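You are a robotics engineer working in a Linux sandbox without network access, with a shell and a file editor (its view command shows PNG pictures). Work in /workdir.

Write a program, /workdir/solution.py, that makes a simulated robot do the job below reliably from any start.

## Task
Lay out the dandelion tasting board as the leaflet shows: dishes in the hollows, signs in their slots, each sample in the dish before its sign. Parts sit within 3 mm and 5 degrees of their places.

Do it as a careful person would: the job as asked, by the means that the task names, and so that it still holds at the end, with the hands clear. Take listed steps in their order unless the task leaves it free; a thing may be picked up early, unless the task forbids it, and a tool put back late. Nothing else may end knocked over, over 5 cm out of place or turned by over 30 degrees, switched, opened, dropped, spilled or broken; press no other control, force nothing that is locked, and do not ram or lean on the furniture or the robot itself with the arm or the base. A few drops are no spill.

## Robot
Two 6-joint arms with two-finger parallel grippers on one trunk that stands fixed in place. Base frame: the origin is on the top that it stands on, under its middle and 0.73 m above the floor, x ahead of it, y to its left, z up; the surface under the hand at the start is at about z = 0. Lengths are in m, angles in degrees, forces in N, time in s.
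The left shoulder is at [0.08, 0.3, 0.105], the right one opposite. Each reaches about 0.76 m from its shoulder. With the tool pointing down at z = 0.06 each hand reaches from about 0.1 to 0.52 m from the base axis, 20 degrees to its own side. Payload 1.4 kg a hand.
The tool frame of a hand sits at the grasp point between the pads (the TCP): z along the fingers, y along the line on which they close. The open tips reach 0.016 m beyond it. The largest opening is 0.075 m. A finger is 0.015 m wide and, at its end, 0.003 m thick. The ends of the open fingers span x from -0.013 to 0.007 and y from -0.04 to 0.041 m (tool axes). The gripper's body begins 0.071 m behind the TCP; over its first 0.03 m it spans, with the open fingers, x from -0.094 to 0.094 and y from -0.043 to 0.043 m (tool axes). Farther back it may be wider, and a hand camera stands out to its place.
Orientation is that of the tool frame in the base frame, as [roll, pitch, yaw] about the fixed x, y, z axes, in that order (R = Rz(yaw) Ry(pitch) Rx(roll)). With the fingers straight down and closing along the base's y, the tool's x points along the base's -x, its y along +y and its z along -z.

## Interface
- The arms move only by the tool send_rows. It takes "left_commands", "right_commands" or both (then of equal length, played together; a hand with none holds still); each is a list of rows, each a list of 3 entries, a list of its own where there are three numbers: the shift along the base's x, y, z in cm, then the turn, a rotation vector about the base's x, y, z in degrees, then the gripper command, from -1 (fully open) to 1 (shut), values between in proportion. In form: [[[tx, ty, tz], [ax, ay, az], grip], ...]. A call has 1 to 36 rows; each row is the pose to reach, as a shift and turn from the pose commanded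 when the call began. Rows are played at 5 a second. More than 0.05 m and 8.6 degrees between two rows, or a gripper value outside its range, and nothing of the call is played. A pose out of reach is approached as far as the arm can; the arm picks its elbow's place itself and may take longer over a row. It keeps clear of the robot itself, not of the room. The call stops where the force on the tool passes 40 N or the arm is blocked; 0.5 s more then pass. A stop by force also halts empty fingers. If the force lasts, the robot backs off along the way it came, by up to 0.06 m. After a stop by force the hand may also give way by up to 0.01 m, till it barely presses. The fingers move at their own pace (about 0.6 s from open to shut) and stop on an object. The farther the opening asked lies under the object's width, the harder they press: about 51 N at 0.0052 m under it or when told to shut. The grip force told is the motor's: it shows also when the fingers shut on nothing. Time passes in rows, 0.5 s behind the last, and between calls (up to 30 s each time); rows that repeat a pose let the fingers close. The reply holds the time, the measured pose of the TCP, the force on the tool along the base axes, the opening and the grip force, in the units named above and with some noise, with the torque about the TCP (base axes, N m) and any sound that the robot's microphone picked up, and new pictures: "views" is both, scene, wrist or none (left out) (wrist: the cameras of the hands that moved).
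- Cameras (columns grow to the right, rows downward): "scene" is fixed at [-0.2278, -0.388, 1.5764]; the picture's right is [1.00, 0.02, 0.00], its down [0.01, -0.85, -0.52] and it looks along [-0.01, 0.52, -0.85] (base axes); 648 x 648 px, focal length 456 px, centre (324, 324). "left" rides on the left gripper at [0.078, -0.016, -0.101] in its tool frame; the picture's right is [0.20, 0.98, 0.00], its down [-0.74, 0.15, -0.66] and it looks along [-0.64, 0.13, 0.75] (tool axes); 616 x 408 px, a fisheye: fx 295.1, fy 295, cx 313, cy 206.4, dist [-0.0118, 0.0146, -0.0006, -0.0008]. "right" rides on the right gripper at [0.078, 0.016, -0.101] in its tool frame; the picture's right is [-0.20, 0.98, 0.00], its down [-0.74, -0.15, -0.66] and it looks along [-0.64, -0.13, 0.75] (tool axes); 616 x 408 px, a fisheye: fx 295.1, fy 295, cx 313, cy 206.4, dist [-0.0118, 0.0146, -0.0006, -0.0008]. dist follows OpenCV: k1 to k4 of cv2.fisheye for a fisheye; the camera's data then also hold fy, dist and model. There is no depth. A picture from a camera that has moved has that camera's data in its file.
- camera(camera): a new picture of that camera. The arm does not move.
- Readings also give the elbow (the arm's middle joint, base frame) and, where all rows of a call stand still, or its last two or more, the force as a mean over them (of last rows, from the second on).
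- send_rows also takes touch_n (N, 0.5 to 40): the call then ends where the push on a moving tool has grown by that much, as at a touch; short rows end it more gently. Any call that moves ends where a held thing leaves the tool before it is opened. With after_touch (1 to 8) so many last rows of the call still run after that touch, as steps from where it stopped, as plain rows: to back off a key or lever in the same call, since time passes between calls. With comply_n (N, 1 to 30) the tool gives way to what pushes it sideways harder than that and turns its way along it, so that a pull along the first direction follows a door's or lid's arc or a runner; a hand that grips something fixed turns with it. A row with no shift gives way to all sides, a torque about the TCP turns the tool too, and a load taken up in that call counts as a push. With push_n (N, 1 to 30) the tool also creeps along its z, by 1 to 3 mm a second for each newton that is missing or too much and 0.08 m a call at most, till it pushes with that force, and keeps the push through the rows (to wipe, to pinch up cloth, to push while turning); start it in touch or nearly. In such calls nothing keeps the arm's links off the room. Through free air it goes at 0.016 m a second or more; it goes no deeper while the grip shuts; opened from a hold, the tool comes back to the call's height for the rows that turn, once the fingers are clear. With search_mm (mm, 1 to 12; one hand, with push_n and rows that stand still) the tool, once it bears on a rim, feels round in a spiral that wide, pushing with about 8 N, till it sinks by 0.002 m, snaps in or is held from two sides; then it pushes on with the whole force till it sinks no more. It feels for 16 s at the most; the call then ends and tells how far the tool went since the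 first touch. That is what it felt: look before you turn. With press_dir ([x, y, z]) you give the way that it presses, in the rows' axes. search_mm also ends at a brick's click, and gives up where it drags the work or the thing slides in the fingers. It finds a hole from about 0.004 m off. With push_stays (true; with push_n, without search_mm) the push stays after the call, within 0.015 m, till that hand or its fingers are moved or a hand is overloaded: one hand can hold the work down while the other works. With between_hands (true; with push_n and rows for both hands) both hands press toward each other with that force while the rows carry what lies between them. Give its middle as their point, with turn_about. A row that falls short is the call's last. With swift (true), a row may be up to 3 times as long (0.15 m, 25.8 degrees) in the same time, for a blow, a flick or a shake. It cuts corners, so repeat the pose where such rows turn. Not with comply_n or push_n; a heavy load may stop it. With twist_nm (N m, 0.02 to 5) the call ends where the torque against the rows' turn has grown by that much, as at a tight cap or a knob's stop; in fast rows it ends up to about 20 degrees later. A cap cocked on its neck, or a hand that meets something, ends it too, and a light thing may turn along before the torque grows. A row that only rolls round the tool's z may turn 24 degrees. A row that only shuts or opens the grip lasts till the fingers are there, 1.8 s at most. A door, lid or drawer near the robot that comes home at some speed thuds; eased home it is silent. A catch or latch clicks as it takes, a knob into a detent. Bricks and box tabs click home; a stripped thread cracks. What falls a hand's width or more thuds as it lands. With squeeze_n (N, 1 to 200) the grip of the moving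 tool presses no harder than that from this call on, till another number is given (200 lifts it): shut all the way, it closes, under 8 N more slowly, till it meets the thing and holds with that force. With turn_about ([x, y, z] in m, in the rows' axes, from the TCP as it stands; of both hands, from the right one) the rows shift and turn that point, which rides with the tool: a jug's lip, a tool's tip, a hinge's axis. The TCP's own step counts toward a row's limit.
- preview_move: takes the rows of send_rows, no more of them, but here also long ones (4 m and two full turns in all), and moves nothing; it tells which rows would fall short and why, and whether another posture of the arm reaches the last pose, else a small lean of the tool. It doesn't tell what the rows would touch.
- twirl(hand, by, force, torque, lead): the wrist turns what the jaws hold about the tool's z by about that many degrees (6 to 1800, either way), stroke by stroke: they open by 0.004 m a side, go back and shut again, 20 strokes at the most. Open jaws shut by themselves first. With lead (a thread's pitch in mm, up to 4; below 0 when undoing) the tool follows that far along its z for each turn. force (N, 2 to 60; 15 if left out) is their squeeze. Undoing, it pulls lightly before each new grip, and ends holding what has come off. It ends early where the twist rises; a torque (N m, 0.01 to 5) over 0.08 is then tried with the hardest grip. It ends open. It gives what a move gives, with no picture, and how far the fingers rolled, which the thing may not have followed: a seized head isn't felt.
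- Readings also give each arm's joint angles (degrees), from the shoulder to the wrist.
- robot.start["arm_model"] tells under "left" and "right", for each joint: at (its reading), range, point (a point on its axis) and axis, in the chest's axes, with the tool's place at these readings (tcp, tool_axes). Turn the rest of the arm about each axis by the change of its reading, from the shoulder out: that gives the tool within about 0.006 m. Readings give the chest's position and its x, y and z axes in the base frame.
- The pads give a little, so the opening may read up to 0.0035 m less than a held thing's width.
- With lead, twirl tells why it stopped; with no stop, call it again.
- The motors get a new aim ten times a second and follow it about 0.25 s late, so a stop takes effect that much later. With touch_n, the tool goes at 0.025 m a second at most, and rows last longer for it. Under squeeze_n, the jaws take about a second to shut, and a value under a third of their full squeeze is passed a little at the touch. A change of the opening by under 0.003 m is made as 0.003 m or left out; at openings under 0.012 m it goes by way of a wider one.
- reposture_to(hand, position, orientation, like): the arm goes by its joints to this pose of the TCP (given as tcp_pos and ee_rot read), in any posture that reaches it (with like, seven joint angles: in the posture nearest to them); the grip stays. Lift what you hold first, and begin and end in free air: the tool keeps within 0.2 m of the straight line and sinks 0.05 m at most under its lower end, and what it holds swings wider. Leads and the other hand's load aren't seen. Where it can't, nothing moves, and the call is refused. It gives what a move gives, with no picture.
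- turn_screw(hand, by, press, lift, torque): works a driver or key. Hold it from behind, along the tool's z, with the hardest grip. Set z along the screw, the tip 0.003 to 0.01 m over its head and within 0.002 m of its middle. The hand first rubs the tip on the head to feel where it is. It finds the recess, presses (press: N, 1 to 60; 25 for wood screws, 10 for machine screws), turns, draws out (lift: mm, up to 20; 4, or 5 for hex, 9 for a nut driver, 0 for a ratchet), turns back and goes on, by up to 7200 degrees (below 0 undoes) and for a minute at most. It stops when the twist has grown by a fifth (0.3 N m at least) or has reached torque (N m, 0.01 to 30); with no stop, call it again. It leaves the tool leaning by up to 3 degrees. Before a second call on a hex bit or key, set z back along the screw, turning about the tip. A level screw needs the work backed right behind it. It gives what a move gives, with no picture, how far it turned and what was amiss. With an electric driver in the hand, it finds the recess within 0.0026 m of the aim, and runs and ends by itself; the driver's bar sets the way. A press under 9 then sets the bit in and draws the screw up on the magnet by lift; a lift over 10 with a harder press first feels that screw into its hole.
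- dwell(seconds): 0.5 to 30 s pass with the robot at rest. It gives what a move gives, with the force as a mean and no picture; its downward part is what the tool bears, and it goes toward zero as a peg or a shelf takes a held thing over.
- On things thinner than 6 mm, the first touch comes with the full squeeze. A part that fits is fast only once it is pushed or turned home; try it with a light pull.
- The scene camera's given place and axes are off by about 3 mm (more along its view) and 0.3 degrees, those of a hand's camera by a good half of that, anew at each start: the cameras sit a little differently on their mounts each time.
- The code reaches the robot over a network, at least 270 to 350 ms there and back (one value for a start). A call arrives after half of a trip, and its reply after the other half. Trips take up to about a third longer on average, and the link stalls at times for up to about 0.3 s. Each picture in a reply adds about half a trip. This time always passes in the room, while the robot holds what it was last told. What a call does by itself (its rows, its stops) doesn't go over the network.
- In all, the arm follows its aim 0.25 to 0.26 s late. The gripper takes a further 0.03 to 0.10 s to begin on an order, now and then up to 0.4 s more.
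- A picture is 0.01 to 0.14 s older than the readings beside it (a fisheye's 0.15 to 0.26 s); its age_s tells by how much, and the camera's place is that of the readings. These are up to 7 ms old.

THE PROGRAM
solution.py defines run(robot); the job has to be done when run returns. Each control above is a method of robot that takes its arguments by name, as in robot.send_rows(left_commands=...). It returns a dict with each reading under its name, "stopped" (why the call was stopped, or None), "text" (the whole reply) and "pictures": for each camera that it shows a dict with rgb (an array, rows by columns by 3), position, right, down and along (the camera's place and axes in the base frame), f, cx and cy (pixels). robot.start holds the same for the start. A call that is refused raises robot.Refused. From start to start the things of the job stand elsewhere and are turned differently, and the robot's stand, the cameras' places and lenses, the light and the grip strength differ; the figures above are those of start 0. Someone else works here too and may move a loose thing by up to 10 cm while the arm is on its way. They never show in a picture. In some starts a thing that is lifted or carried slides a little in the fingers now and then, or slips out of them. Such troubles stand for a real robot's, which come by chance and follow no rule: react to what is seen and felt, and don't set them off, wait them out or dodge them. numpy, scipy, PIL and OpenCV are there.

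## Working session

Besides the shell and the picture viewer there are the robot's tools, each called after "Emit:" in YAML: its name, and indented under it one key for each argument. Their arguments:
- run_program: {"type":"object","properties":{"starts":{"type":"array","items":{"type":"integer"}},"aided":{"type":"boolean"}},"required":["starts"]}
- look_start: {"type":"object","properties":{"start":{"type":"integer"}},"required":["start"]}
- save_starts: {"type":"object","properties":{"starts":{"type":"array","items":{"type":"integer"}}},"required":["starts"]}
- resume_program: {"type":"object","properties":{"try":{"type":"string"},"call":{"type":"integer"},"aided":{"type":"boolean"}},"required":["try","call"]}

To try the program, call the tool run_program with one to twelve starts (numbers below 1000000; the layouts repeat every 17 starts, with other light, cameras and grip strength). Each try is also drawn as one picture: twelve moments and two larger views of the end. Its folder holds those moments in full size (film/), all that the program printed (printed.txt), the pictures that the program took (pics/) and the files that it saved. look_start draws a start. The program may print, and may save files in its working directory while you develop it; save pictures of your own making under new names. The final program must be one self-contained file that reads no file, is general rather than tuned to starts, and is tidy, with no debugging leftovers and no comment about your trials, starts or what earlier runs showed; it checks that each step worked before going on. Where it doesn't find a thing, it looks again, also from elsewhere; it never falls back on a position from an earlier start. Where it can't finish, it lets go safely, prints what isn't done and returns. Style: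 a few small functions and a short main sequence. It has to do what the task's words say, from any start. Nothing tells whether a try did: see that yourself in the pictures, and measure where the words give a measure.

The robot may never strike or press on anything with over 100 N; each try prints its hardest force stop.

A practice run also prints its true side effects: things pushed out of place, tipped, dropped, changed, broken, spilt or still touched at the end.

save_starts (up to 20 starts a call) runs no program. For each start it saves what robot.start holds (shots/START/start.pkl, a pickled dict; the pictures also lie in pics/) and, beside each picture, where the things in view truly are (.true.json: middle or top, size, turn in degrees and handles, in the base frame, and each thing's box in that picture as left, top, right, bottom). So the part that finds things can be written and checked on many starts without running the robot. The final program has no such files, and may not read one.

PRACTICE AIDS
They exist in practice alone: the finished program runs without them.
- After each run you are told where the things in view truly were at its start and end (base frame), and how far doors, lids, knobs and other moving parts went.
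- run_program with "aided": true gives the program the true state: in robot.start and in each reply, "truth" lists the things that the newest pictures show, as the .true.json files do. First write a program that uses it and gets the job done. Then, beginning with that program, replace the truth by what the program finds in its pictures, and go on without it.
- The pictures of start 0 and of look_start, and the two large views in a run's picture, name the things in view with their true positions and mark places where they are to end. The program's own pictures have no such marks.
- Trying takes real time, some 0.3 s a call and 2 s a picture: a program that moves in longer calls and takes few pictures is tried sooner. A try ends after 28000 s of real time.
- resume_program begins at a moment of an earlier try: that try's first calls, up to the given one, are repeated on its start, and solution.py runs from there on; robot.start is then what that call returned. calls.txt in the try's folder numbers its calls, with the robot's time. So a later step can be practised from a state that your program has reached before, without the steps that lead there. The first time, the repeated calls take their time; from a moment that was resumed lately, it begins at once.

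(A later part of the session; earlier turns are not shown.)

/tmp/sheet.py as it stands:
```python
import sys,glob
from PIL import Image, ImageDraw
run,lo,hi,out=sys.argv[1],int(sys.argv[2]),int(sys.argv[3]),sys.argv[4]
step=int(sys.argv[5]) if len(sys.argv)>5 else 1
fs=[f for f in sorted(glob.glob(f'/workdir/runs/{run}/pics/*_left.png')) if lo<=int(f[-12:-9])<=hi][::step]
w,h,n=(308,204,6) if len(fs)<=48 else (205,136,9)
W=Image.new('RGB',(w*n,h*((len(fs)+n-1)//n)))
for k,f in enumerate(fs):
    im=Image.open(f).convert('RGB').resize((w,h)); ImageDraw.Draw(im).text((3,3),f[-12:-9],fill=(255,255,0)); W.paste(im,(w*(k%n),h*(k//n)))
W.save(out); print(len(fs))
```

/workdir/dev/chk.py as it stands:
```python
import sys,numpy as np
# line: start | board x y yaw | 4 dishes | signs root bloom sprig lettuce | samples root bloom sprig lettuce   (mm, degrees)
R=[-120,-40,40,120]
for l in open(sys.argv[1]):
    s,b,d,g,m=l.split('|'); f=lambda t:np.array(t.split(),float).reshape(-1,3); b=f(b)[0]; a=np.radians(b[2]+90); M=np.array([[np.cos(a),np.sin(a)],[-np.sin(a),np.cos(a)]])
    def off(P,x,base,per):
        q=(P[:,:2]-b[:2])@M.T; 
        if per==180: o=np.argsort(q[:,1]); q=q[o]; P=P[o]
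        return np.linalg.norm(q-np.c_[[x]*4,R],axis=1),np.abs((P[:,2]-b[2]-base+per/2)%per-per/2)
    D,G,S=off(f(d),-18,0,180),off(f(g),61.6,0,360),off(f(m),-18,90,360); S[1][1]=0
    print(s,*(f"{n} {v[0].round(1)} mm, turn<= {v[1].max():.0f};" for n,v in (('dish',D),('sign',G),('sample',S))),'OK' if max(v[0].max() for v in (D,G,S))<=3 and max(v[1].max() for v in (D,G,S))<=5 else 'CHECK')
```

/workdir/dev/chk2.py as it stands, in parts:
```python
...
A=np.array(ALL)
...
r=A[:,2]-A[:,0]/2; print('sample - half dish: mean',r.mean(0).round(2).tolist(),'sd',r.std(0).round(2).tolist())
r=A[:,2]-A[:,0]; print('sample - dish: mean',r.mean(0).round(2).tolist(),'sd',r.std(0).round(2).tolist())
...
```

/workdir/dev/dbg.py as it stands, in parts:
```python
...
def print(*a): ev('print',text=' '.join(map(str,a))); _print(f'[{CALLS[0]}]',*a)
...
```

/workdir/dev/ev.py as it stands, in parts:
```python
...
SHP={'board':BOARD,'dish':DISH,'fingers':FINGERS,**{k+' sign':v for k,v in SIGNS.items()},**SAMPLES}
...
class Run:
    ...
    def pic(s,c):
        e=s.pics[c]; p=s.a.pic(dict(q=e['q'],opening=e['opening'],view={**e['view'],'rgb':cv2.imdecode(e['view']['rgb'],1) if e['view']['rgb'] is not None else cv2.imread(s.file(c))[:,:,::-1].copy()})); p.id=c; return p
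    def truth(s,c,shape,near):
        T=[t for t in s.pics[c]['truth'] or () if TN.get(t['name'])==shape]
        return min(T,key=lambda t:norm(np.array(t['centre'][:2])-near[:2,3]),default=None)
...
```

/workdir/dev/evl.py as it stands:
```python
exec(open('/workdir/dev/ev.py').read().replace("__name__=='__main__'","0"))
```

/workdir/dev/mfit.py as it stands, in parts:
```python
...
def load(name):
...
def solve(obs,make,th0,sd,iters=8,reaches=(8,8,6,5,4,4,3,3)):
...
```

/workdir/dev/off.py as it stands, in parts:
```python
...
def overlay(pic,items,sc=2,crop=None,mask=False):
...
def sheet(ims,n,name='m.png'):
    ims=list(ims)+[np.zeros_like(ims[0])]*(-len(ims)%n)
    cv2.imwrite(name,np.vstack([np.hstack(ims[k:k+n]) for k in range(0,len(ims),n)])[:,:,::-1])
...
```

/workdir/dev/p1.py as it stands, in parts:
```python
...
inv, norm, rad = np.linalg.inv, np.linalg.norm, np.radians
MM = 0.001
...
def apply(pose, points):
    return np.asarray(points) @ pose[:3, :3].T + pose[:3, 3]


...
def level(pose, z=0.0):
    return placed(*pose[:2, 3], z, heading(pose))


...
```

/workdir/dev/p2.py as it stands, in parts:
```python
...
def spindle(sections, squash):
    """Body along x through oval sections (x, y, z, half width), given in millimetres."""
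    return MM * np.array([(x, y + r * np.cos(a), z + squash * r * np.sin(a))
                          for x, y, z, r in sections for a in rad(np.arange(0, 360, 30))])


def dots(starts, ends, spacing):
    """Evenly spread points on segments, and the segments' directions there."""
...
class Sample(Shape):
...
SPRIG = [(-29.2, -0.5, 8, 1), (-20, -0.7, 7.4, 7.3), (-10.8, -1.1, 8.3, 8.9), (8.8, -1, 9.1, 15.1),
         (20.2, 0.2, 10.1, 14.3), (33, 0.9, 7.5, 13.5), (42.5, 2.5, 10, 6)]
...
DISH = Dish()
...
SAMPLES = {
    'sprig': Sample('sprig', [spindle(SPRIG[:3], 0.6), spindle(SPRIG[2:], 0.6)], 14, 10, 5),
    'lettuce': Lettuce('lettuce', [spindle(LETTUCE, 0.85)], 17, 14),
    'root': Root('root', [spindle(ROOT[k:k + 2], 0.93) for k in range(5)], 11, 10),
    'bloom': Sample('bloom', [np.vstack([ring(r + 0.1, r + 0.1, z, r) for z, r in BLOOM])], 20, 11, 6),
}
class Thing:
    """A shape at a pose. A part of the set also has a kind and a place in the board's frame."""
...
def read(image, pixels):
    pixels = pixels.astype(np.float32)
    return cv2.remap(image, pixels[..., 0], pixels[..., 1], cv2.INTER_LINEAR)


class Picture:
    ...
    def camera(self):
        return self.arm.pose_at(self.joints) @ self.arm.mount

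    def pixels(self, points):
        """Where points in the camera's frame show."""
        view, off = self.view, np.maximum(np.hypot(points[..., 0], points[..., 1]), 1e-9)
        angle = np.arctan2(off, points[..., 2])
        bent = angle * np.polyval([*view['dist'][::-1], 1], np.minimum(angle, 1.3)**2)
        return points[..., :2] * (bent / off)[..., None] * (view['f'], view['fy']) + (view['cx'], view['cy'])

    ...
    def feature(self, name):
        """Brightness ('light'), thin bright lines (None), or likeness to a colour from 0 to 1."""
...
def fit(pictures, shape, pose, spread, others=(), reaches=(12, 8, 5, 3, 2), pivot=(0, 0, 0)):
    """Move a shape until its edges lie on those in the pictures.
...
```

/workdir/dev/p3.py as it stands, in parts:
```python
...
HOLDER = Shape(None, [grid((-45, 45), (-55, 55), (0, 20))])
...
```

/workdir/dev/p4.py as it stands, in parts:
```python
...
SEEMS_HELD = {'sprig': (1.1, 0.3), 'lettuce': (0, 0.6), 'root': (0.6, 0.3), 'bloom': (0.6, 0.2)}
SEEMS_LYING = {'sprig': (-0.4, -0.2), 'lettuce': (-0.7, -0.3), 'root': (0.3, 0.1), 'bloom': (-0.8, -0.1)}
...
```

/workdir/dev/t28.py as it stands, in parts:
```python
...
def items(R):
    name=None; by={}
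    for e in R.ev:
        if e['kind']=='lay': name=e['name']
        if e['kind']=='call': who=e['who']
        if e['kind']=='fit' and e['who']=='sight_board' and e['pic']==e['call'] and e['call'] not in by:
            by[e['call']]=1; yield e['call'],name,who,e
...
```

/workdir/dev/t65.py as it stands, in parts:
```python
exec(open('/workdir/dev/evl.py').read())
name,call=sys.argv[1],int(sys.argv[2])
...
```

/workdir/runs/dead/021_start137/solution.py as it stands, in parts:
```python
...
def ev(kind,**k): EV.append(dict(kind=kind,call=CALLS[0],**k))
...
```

```bash
cd /workdir/dev; cat > t66.py <<'E'
import sys,io,contextlib
sys.argv=['x','r24.txt','r25.txt','r27.txt']
with contextlib.redirect_stdout(io.StringIO()): exec(open('chk2.py').read())
Y=[];N=[]
for fn in sys.argv[1:]:
    for l in open(fn):
        s,b,d,g,m=l.split('|'); Y.append(float(m.split()[5])-float(b.split()[2])-90); N.append(s)
Y=np.array(Y); r=A[:,2,1]-A[:,0,1]/2
for k in np.argsort(Y%360): print(N[k],int(N[k])%17,round(Y[k]%360),r[k].round(1),A[k,2,1].round(1))
z=r[:,0]+1j*r[:,1]; X=np.c_[np.ones(len(z)),np.exp(1j*np.radians(Y))]
c=np.linalg.lstsq(X,z,rcond=None)[0]; print(c,np.std(z),np.std(z-X@c))
E
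python3 t66.py
```

```text
179 9 5 [ 0.5 -1.1] [-0.1 -1.3]
174 4 8 [0.4 0.3] [-0.3  0.5]
202 15 20 [-1.5  0.3] [-1.9  0.6]
208 4 21 [-1.2  0.2] [-1.4  0.5]
207 3 21 [-0.6 -0.8] [-1.2 -0.7]
186 16 22 [ 0.6 -0.3] [ 0.2 -0.6]
176 6 22 [-1.5  0.8] [-2.   0.7]
180 10 23 [-2.1 -1. ] [-2.2 -0.8]
173 3 33 [-1.1 -2. ] [-1.3 -1.8]
210 6 33 [-1.3 -0.2] [-1.5 -0.4]
175 5 34 [-1.4 -2. ] [-1.9 -2. ]
203 16 35 [-0.3 -0.8] [-0.7 -0.7]
209 5 36 [-2.5 -0. ] [-3.  0.]
181 11 70 [-0.5 -1. ] [ 0. -1.]
177 7 98 [ 0.9 -0.1] [ 0.9 -0.2]
188 1 198 [-0.1 -0.1] [-0.3 -0.2]
183 13 205 [1.7 1.1] [1.4 1.3]
205 1 208 [1.4 0.5] [0.8 0.1]
171 1 211 [2. 1.] [1.9 1. ]
206 2 215 [0.5 1. ] [0.1 1. ]
187 0 229 [-0.2  0. ] [-0.4  0. ]
189 2 233 [-1.4 -0.1] [-1.8 -0.1]
204 0 233 [-0.1  1.1] [-0.3  1.1]
178 8 239 [-0.3  1.2] [-0.5  1.4]
170 0 240 [ 0.3 -0.1] [ 0.6 -0.1]
172 2 246 [ 1.1 -0. ] [ 1.2 -0.1]
182 12 278 [-0.4  0.9] [-0.7  0.9]
184 14 347 [-0.2 -0. ] [-0.4 -0.1]
201 14 353 [0.5 0.9] [-0.   0.9]
185 15 354 [-0.   0.8] [-0.1  0.7]
[-0.03188523-0.01606195j -0.77839954-0.02675467j] 1.3770728854349104 1.152101065190128
```

```bash
cd /workdir/dev; ls ../runs/*/ev.pkl | awk -F/ '{print substr($3,1,3)}' | sort | uniq -c; cat > t67.py <<'E'
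exec(open('/workdir/dev/evl.py').read())
ims=[]
for n in ('026_start194','026_start195','026_start196','026_start197','026_start198','026_start200'):
    R=Run(n); L=[]
    for e in R.ev:
        if e['kind']=='fit' and e['shape']=='bloom' and e['who'] in('refit','slid') and e['pic']==e['call'] and e['pic'] in R.pics and e['support']>.7: L.append(e)
    pick=[L[0],L[2],[e for e in L if e['who']=='slid'][-1],L[-1]]
    for e in pick:
        p=R.pic(e['pic']); t=R.truth(e['pic'],'bloom',e['pose'])
        u=p.pixels(apply(inv(p.camera())@e['pose'],[(0,0,.013)]))[0]
        im=cv2.resize(cv2.getRectSubPix(p.view['rgb'],(110,110),tuple(map(float,u))),None,fx=2.8,fy=2.8,interpolation=cv2.INTER_CUBIC)
        cv2.putText(im,'%s %d y%s'%(n[-3:],e['pic'],t and t['yaw']),(3,14),0,.5,(255,255,255),1); ims.append(im)
sheet([ims[4*i+j] for j in range(4) for i in range(6)],6)
E
python3 t67.py
```

```text
      1 010
      4 011
      2 013
     12 017
     12 018
     10 019
     11 020
      7 021
      1 022
     10 023
      8 026
```

View /workdir/dev/m.png

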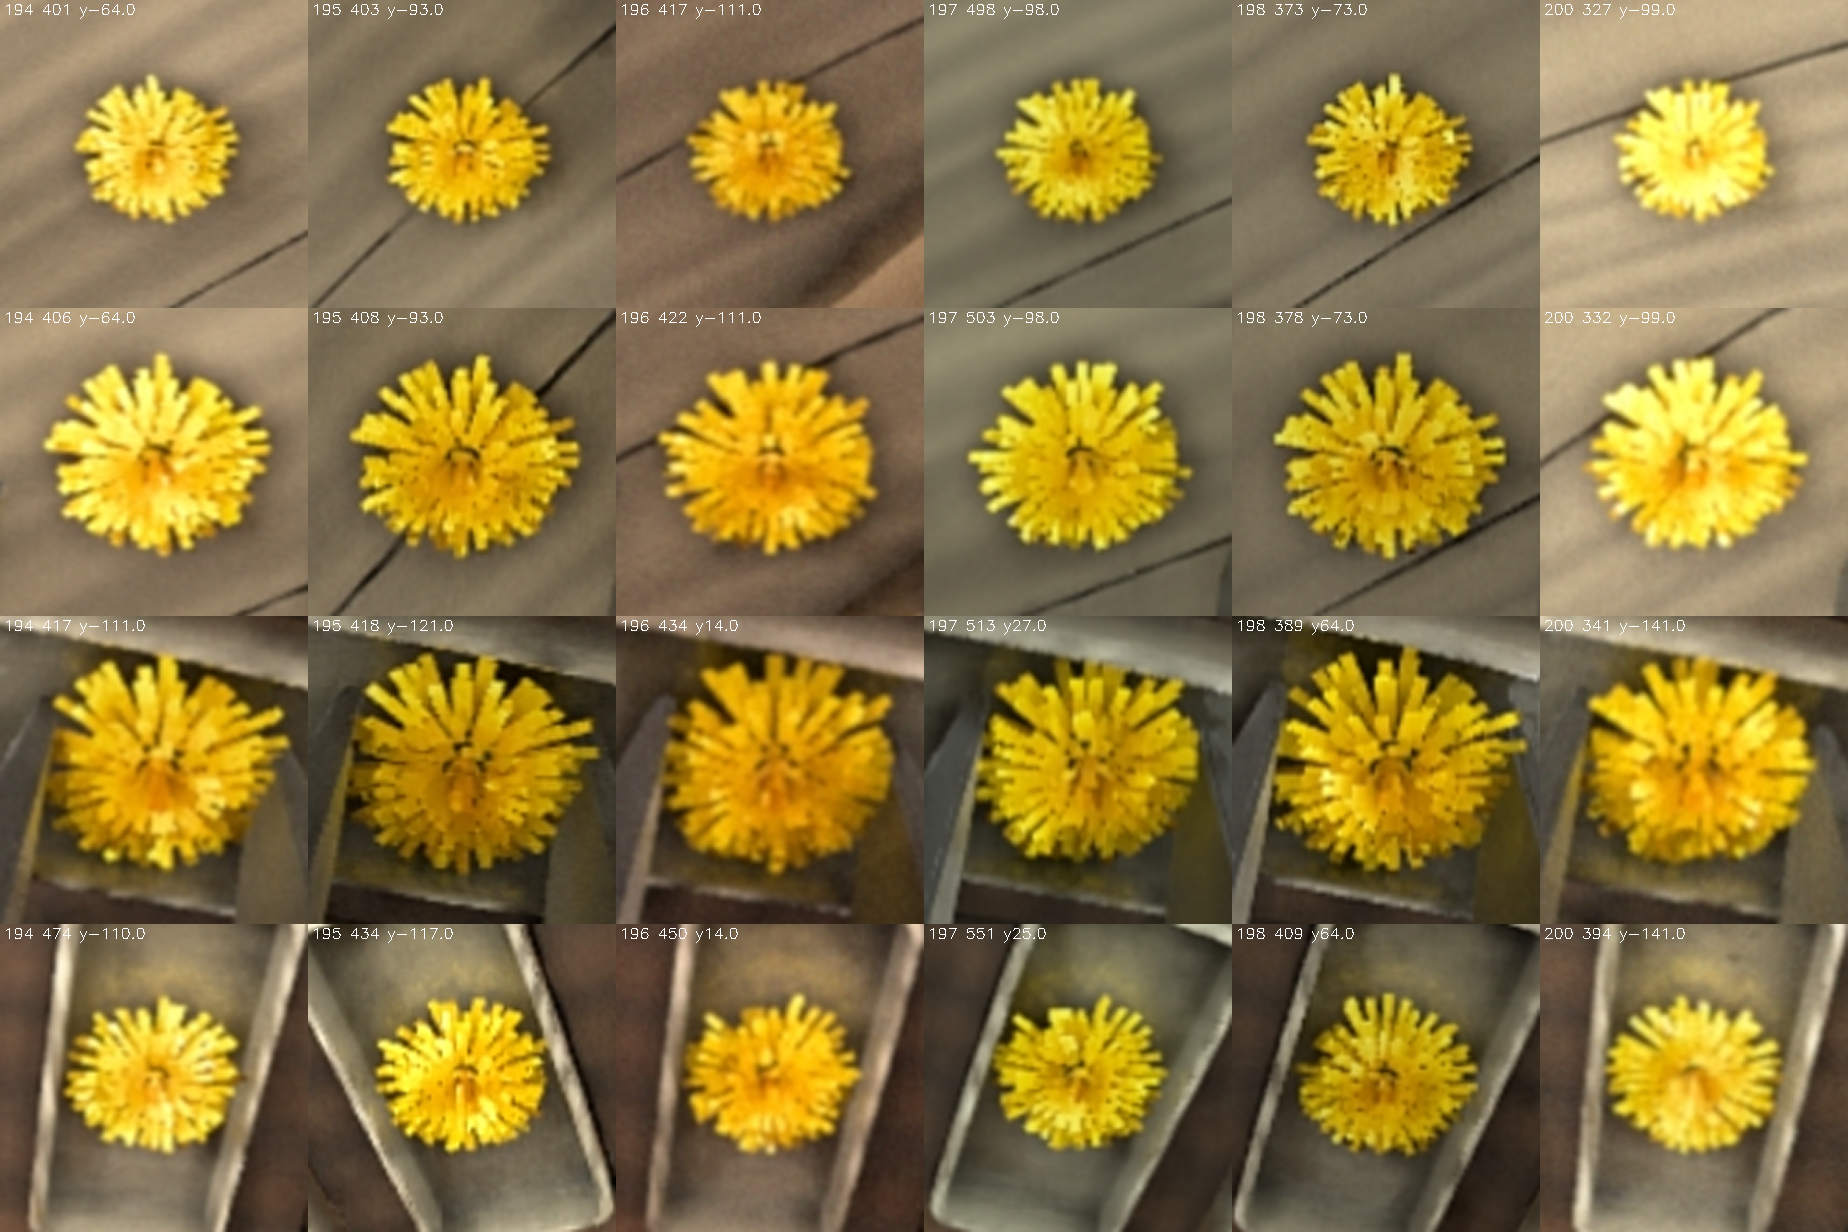

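```bash
cd /workdir/dev; cat > t68.py <<'E'
exec(open('/workdir/dev/evl.py').read())
from multiprocessing import Pool
def job(f):
    n=f.split('/')[-2]; out=[]
    try: R=Run(n)
    except Exception as x: return out
    F=[e for e in R.ev if e['kind']=='fit' and e['pic']==e['call'] and e['pic'] in R.pics and e.get('npics',1)==1]
    dish={e['pic']:e for e in F if e['shape']=='dish' and e['who']=='sight' and e['support']>.8}
    seen={}
    for e in F:
        if e['shape'] in SAMPLES and e['who'] in('refit','slid') and e['support']>.7 and e['pic'] in dish: seen.setdefault(e['pic'],e)
    for c,e in seen.items():
        d=dish[c]; t=R.truth(c,e['shape'],e['pose']); td=R.truth(c,'dish',d['pose'])
        if not t or not td or t['tilt']>10 or norm(np.array(t['centre'][:2])-td['centre'][:2])>.008 or norm(np.array(t['centre'][:2])-e['pose'][:2,3])>.008: continue
        try:
            p=R.pic(c); O=[Thing(k,SHP.get(k,HOLDER),q) for k,q in d['others']]
        except Exception: continue
        fd=fit([p],DISH,d['start'],d['spread'],O,(6,4,3,2))
        out.append(dict(run=n,c=c,shape=e['shape'],who=e['who'],e=e,dish=fd.pose,t=t,td=td,oldd=d['pose']))
    return out
if __name__=='__main__':
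    fs=sorted(f for f in glob.glob('/workdir/runs/0*/ev.pkl') if f.split('/')[-2]>='018')
    with Pool(4) as P: D=sum(P.map(job,fs),[])
    pickle.dump(D,open('t68.pkl','wb')); print(len(D))
E
nproc; time python3 t68.py
cat > t69.py <<'E'
exec(open('/workdir/dev/evl.py').read())
D=pickle.load(open('t68.pkl','rb'))
def resid(d,est,dish=None):
    dish=d['dish'] if dish is None else dish
    true=np.array(d['t']['centre'])-d['td']['centre']; seen=est-apply(dish,(0,0,.011))
    a=d['e']['pose'] if 0 else dish; Rm=level(a)[:3,:3]; Rm=Rm*np.sign(Rm[0,0])*np.array([1,1,np.sign(Rm[0,0])])
    return 1000*(Rm.T@(seen-true))[:2]
def summary(name,S,r):
    runs=sorted({d['run'] for d in S}); m=np.array([np.mean([x for d,x in zip(S,r) if d['run']==n],0) for n in runs])
    print(name,len(runs),len(S),'mean',m.mean(0).round(2),'sd',m.std(0).round(2),'all sd',np.std(r,0).round(2),'max',np.max(norm(r-m.mean(0),axis=1)).round(1))
if __name__=='__main__':
  for sh in SAMPLES:
    for who in('slid','refit'):
        S=[d for d in D if d['shape']==sh and d['who']==who and (who=='refit' or d['t']['foot_top_z'][0]<.031)]
        r=np.array([resid(d,apply(d['e']['pose'],(0,0,SHP[sh].high[2]/2))) for d in S]); summary(f'{sh} {who} table {(SEEMS_HELD if who=="slid" else SEEMS_LYING)[sh]}',S,r)
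E
python3 t69.py
```

```text
2
706
sprig slid table (1.1, 0.3) 25 56 mean [0.58 0.08] sd [0.81 0.33] all sd [1.01 0.42] max 3.5
sprig refit table (-0.4, -0.2) 25 56 mean [-0.47 -0.22] sd [0.6  0.37] all sd [0.64 0.38] max 1.6
lettuce slid table (0, 0.6) 23 30 mean [0.34 0.44] sd [0.49 0.43] all sd [0.48 0.45] max 1.1
lettuce refit table (-0.7, -0.3) 23 46 mean [-0.84 -0.31] sd [0.42 0.53] all sd [0.44 0.54] max 1.5
root slid table (0.6, 0.3) 24 35 mean [0.34 0.13] sd [0.52 0.38] all sd [0.53 0.4 ] max 1.7
root refit table (0.3, 0.1) 24 48 mean [0.12 0.19] sd [0.38 0.47] all sd [0.43 0.47] max 1.3
bloom slid table (0.6, 0.2) 25 40 mean [ 0.47 -0.01] sd [0.9  0.48] all sd [0.93 0.63] max 2.0
bloom refit table (-0.8, -0.1) 26 53 mean [-0.84 -0.32] sd [0.47 0.49] all sd [0.53 0.54] max 1.7
real	0m15.727s
user	0m27.771s
sys	0m0.705s
```

```bash
cd /workdir/dev; cat > t70.py <<'E'
exec(open('/workdir/dev/t69.py').read().replace("__name__=='__main__'","0"))
RUNS={}
def pic(d):
    if d['run'] not in RUNS: RUNS[d['run']]=Run(d['run'])
    return RUNS[d['run']].pic(d['c'])
cell=.4*MM
def top(p,pose,img,z,R=28*MM):
    s=np.arange(-R,R+cell/2,cell); xs,ys=np.meshgrid(s,s)
    px=p.pixels(apply(inv(p.camera())@pose,np.dstack([xs,ys,np.full_like(xs,z)])))
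    return xs,ys,read(img,px),read(p.free,px)
def centroid(p,pose,close=0):
    xs,ys,m,fr=top(p,pose,p.feature('bloom'),.013)
    l=top(p,pose,p.feature('light'),.013)[2]
    m=m*(l>np.median(l[np.hypot(xs,ys)<.012])-.7)
    if close: m=cv2.morphologyEx(m,cv2.MORPH_CLOSE,cv2.getStructuringElement(2,(close,close)))
    m=m*(np.hypot(xs,ys)<.026)
    return apply(pose,((m*xs).sum()/m.sum(),(m*ys).sum()/m.sum(),.009))
def radial(p,pose,r0=6,r1=18,sig=2.,z=.013):
    xs,ys,l,fr=top(p,pose,p.feature('light'),z)
    gx,gy=cv2.Sobel(l,-1,1,0),cv2.Sobel(l,-1,0,1)
    J=[cv2.GaussianBlur(v,(0,0),1.5) for v in (gx*gx,gx*gy,gy*gy)]
    ang=.5*np.arctan2(2*J[1],J[0]-J[2]); coh=np.hypot(J[0]-J[2],2*J[1])/(J[0]+J[2]+1e-9); nx,ny=np.cos(ang),np.sin(ang)
    c=np.zeros(2)
    for _ in range(8):
        dx,dy=xs-c[0],ys-c[1]; r=np.hypot(dx,dy)/MM; miss=(nx*dx+ny*dy)/MM
        w=fr*coh**2*np.sqrt(np.sqrt(J[0]+J[2]))*(r>r0)*(r<r1)/(1+(miss/sig)**2)**2/np.maximum(r,1)
        N=np.stack([nx,ny],-1).reshape(-1,2); W=N*w.reshape(-1,1)
        c=np.linalg.solve(W.T@N,W.T@(nx*xs+ny*ys).ravel())
    return apply(pose,(*c,.009))
if __name__=='__main__':
  for who in('slid','refit'):
    S=[d for d in D if d['shape']=='bloom' and d['who']==who and (who=='refit' or d['t']['foot_top_z'][0]<.045)]
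    P=[pic(d) for d in S]
    E={'outline':lambda p,q:apply(q,(0,0,.009)),'centroid':centroid,'closed':lambda p,q:centroid(p,q,13),'radial':radial,'radial in':lambda p,q:radial(p,q,2,10,1.5),'radial all':lambda p,q:radial(p,q,3,22,2.5)}
    for k,f in E.items(): summary(who+' '+k,S,np.array([resid(d,f(p,d['e']['pose'])) for d,p in zip(S,P)]))
E
python3 t70.py
```

```text
slid outline 25 42 mean [ 0.46 -0.03] sd [0.91 0.5 ] all sd [0.94 0.64] max 2.0
slid centroid 25 42 mean [ 0.39 -0.13] sd [0.49 0.47] all sd [0.52 0.56] max 1.8
slid closed 25 42 mean [ 0.32 -0.18] sd [0.45 0.58] all sd [0.47 0.62] max 1.5
slid radial 25 42 mean [ 0.29 -0.02] sd [0.63 0.66] all sd [0.67 0.76] max 2.1
slid radial in 25 42 mean [ 0.31 -0.04] sd [0.75 1.51] all sd [0.72 1.58] max 3.1
slid radial all 25 42 mean [ 0.32 -0.16] sd [0.6  0.87] all sd [0.63 0.97] max 2.5
refit outline 26 53 mean [-0.84 -0.32] sd [0.47 0.49] all sd [0.53 0.54] max 1.7
refit centroid 26 53 mean [-1.22 -0.12] sd [0.47 0.54] all sd [0.48 0.57] max 1.7
refit closed 26 53 mean [-1.4  -0.21] sd [0.46 0.51] all sd [0.48 0.54] max 1.4
refit radial 26 53 mean [-0.92  0.16] sd [0.52 0.65] all sd [0.69 0.82] max 2.7
refit radial in 26 53 mean [-2.55 -0.02] sd [1.28 1.05] all sd [1.88 1.31] max 4.6
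refit radial all 26 53 mean [-1.76  0.11] sd [0.62 0.6 ] all sd [0.83 0.72] max 2.5
```

```bash
cd /workdir/dev; cat > t71.py <<'E'
exec(open('/workdir/dev/t70.py').read().replace("if __name__=='__main__':","if 0:"))
S=[d for d in D if d['shape']=='sprig' and d['who']=='slid' and d['t']['foot_top_z'][0]<.031]
r=np.array([resid(d,apply(d['e']['pose'],(0,0,SHP['sprig'].high[2]/2))) for d in S])
o=np.argsort(r[:,0]); pick=list(o[:5])+list(o[len(o)//2-2:len(o)//2+3])+list(o[-5:]); ims=[]
for k in pick:
    d=S[k]; p=pic(d); im=overlay(p,[(SHP['sprig'],d['e']['pose'],(255,0,255))],1.7,(340,400))
    cv2.putText(im,'%s %d %s t%s'%(d['run'],d['c'],r[k].round(1),d['t']['tilt']),(3,14),0,.45,(255,255,255),1); ims.append(im)
sheet(ims,5)
def cen(p,pose,col,z,R=52*MM,half=.022):
    xs,ys,m,fr=top(p,pose,p.feature(col),z,R)
    m=m*(np.abs(ys)<half)
    return apply(pose,((m*xs).sum()/m.sum(),(m*ys).sum()/m.sum(),z))
for who in ('slid','refit'):
    S=[d for d in D if d['shape']=='sprig' and d['who']==who and d['t']['foot_top_z'][0]<.045]
    summary(who+' outline',S,np.array([resid(d,apply(d['e']['pose'],(0,0,.009))) for d in S]))
    for z in (.009,.013): summary(who+' centroid',S,np.array([resid(d,cen(pic(d),d['e']['pose'],'sprig',z)) for d in S]))
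E
python3 t71.py
```

```text
slid outline 25 58 mean [0.58 0.08] sd [0.82 0.33] all sd [1.02 0.41] max 3.5
slid centroid 25 58 mean [12.4   0.65] sd [0.84 0.38] all sd [0.93 0.48] max 1.9
slid centroid 25 58 mean [9.46 0.06] sd [0.92 0.42] all sd [1.   0.54] max 1.9
refit outline 25 56 mean [-0.47 -0.22] sd [0.6  0.37] all sd [0.64 0.38] max 1.6
refit centroid 25 56 mean [11.78 -0.31] sd [0.62 0.54] all sd [0.62 0.6 ] max 1.8
refit centroid 25 56 mean [ 9.55 -1.05] sd [0.6  0.74] all sd [0.6  0.79] max 2.4
```

View /workdir/dev/m.png

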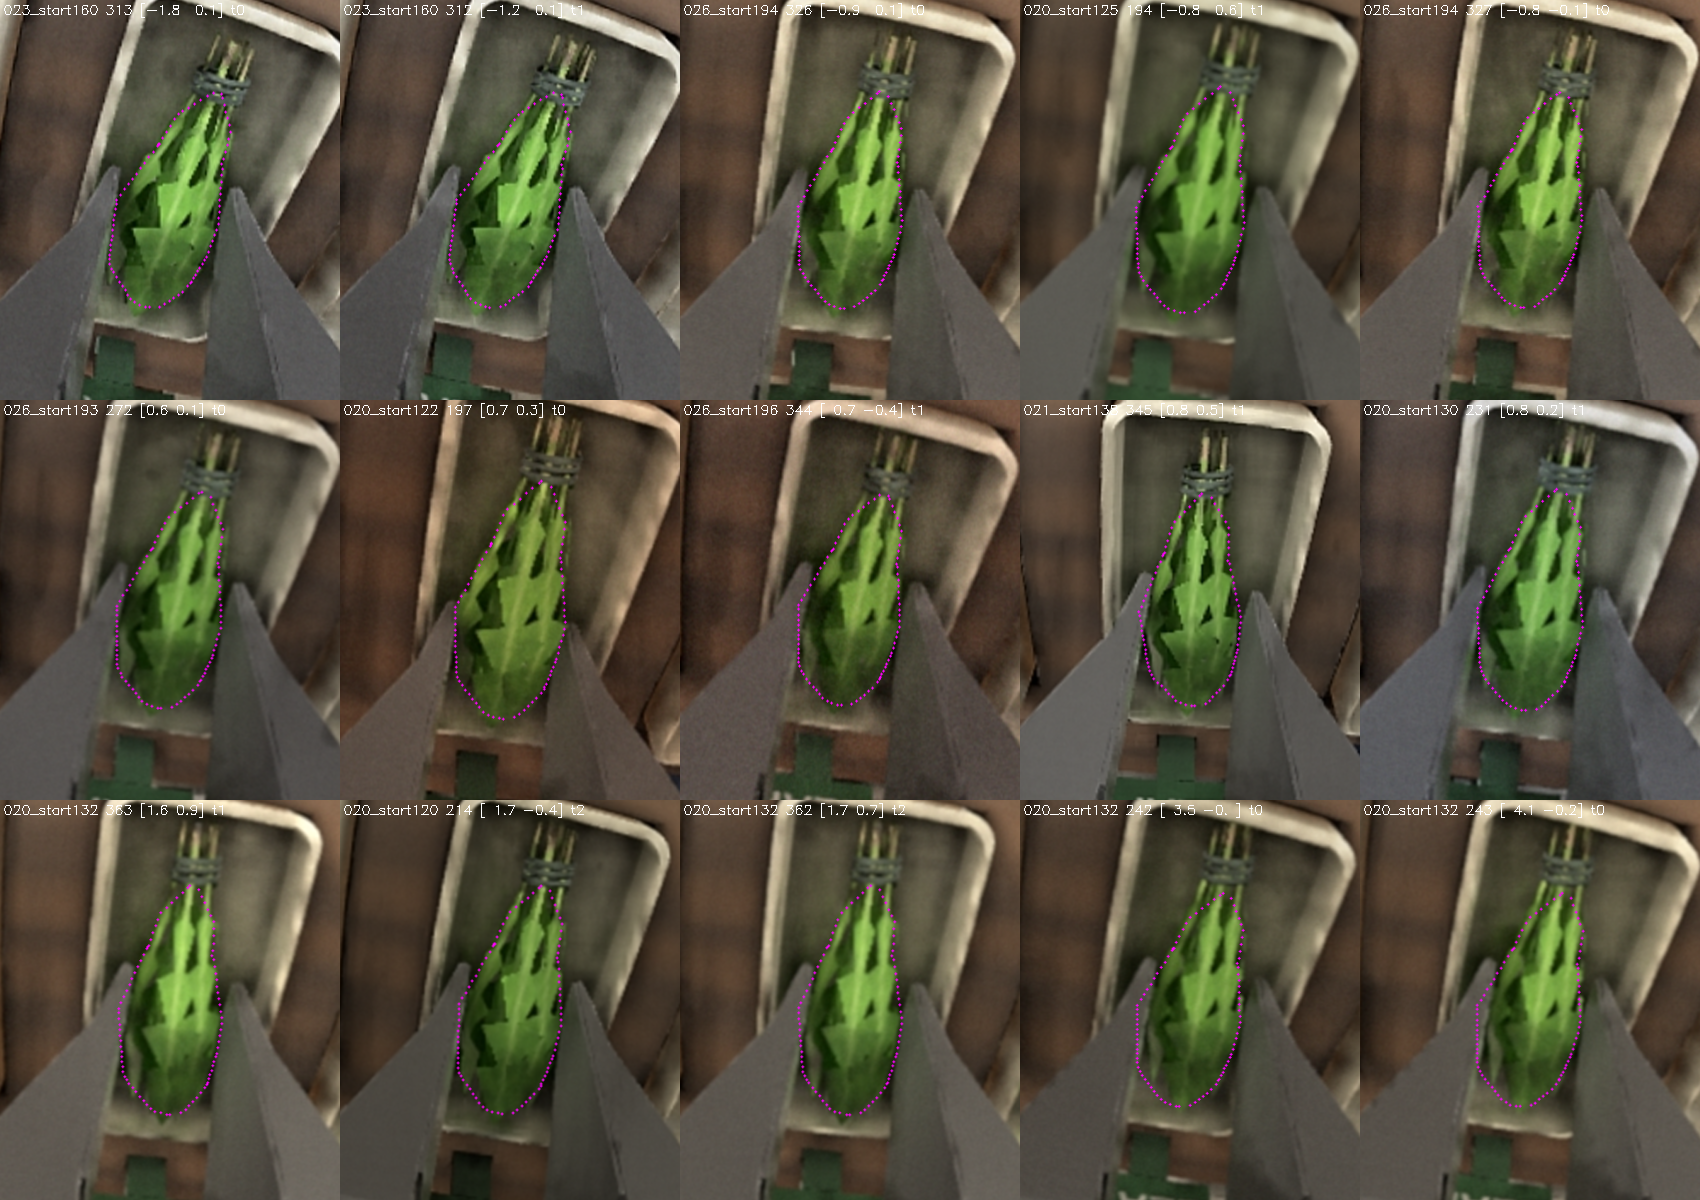

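```bash
cd /workdir/dev; sed -n '/def outline/,/def marks/p' p2.py | head -22; cat > t72.py <<'E'
exec(open('/workdir/dev/t70.py').read().replace("if __name__=='__main__':","if 0:"))
SS={who:[d for d in D if d['shape']=='sprig' and d['who']==who and d['t']['foot_top_z'][0]<.045] for who in ('slid','refit')}
P={id(d):pic(d) for S in SS.values() for d in S}
class Sprig(Sample):
    def marks(self,eye): return super().marks(eye)+[(self.band,self.colour)]
def refit(d,sh):
    e=d['e']; O=[Thing(k,SHP.get(k,HOLDER),q) for k,q in e['others']]
    return fit([P[id(d)]],sh,e['start'],e['spread'],O,*e['args'],**e['kw'])
def test(name,sh):
    for who,S in SS.items():
        F=[refit(d,sh) for d in S]
        summary(f'{name} {who} s{min(f.support for f in F):.2f}',S,np.array([resid(d,apply(f.pose,(0,0,.009))) for d,f in zip(S,F)]))
if __name__=='__main__':
  test('now',SAMPLES['sprig'])
  for x,r in ((-29,4.5),(-28,5)):
    s=[(x,-0.5,8,r)]+SPRIG[1:]
    test(f'wide{x}',Sample('sprig',[spindle(s[:3],.6),spindle(s[2:],.6)],14,10,5))
  for x,z,n in ((-29,11,.5),(-28,11,.5),(-28,11,.25)):
    sh=Sprig('sprig',[spindle(SPRIG[:3],.6),spindle(SPRIG[2:],.6)],14,10,5)
    sh.band=np.hstack(dots(MM*np.array([[x,4,z]]),MM*np.array([[x,-5,z]]),n*MM)); test(f'band{x} {n}',sh)
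E
python3 t72.py
```

```text
    def outline(self, eye):
        """Points of the silhouette seen from the eye, with directions that leave it on their left."""
        found = []
        for number, part in enumerate(self.parts):
            facing = self.showing(part.equations, eye)
            face, corner = np.nonzero(facing[:, None] & ~facing[part.neighbors])
            a, b = (part.points[part.simplices[face, (corner + k) % 3]] for k in (1, 2))
            points, ways = dots(a, b, self.spacing)
            ways *= np.sign(np.sum(np.cross(ways, part.points.mean(0) - points) * (eye - points), 1))[:, None]
            covered = np.isfinite(np.delete(self.crossed(eye, points, -0.3 * MM), number, 0)).any(0)
            found.append(np.c_[points, ways][~covered])
        return np.vstack(found)

    def marks(self, eye):
    def outline(self, eye):
        marks = super().outline(eye)
        return marks[marks[:, 2] > BOARD_TOP - MM]


class Dish(Shape):
    """Four bright walls on a floor, told by their silhouette and by the rim where it hides the floor."""

now slid s0.79 25 58 mean [0.58 0.08] sd [0.82 0.33] all sd [1.02 0.41] max 3.5
now refit s0.89 25 56 mean [-0.47 -0.22] sd [0.6  0.37] all sd [0.64 0.38] max 1.6
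wide-29 slid s0.76 25 58 mean [1.27 0.03] sd [0.84 0.33] all sd [0.96 0.4 ] max 3.2
wide-29 refit s0.77 25 56 mean [-0.   -0.23] sd [0.61 0.38] all sd [0.68 0.38] max 1.6
wide-28 slid s0.74 25 58 mean [1.13 0.03] sd [0.85 0.33] all sd [1.01 0.4 ] max 3.7
wide-28 refit s0.80 25 56 mean [-0.11 -0.22] sd [0.57 0.38] all sd [0.62 0.38] max 1.5
band-29 0.5 slid s0.73 25 58 mean [0.49 0.08] sd [0.75 0.35] all sd [1.03 0.44] max 4.6
band-29 0.5 refit s0.80 25 56 mean [-0.1  -0.23] sd [0.7  0.38] all sd [0.76 0.39] max 2.5
band-28 0.5 slid s0.76 25 58 mean [0.4 0.1] sd [1.02 0.35] all sd [1.25 0.44] max 4.1
band-28 0.5 refit s0.84 25 56 mean [-0.36 -0.23] sd [0.87 0.39] all sd [1.   0.39] max 3.1
band-28 0.25 slid s0.68 25 58 mean [0.53 0.09] sd [1.17 0.35] all sd [1.42 0.45] max 4.0
band-28 0.25 refit s0.82 25 56 mean [-0.01 -0.23] sd [1.02 0.37] all sd [1.33 0.38] max 3.6
```

```bash
cd /workdir; ls runs/027_start206/pics | head -5; grep -n -i "stop\|left the" runs/027_start206/calls.txt | head; sed -n 1,5p runs/027_start206/calls.txt; python3 /tmp/sheet.py 027_start206 18 75 /tmp/s206.png; python3 /tmp/sheet.py 027_start205 45 92 /tmp/s205.png
```

```text
000_left.json
000_left.png
000_right.json
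000_right.png
000_scene.json
1 6.9 s send_rows
2 11.0 s send_rows
3 15.2 s send_rows
4 19.3 s send_rows
5 23.5 s send_rows
24
21
```

View /tmp/s206.png

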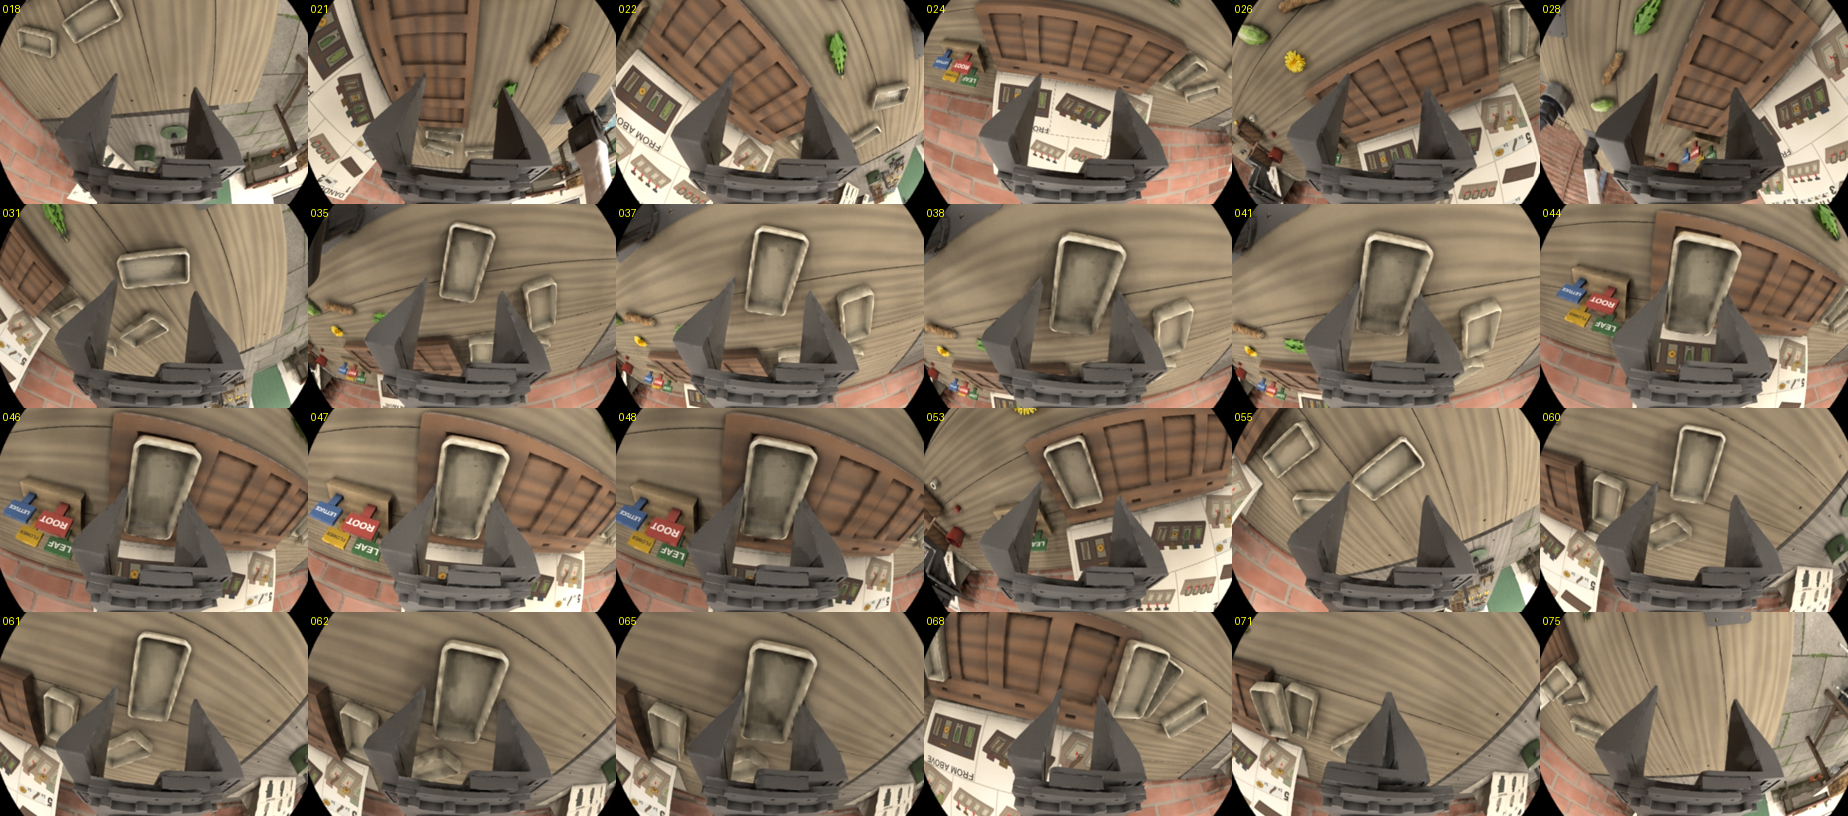

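View /tmp/s205.png

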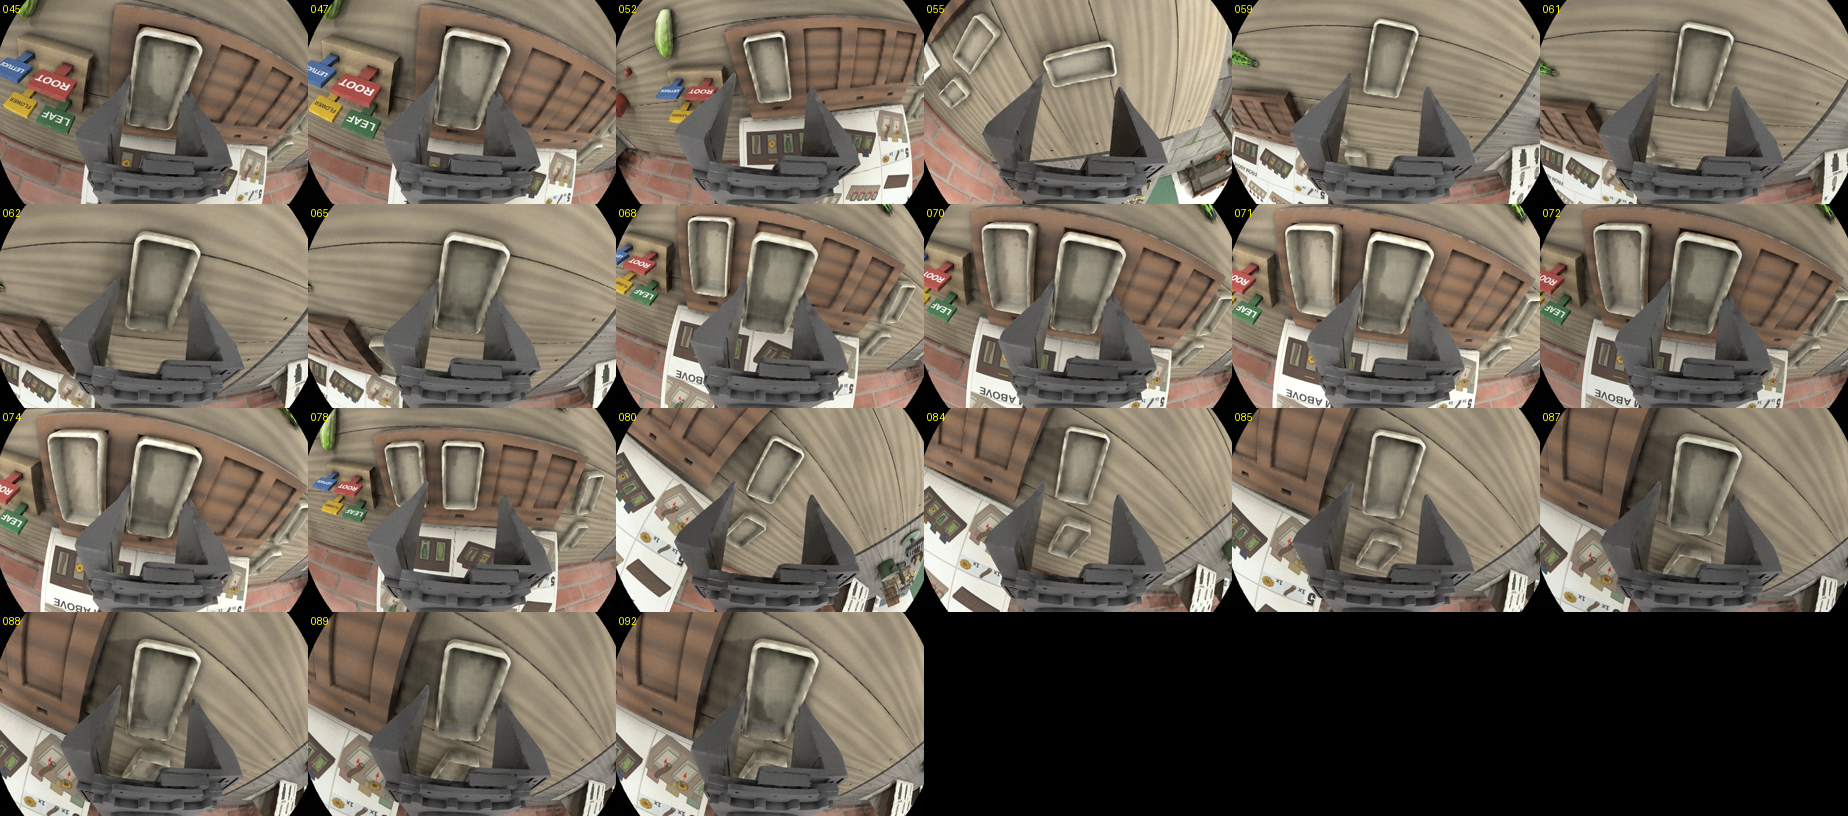

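```bash
cd /workdir; python3 /tmp/sheet.py 027_start206 88 175 /tmp/s206.png; python3 /tmp/sheet.py 027_start205 104 160 /tmp/s205.png
```

```text
51
24
```

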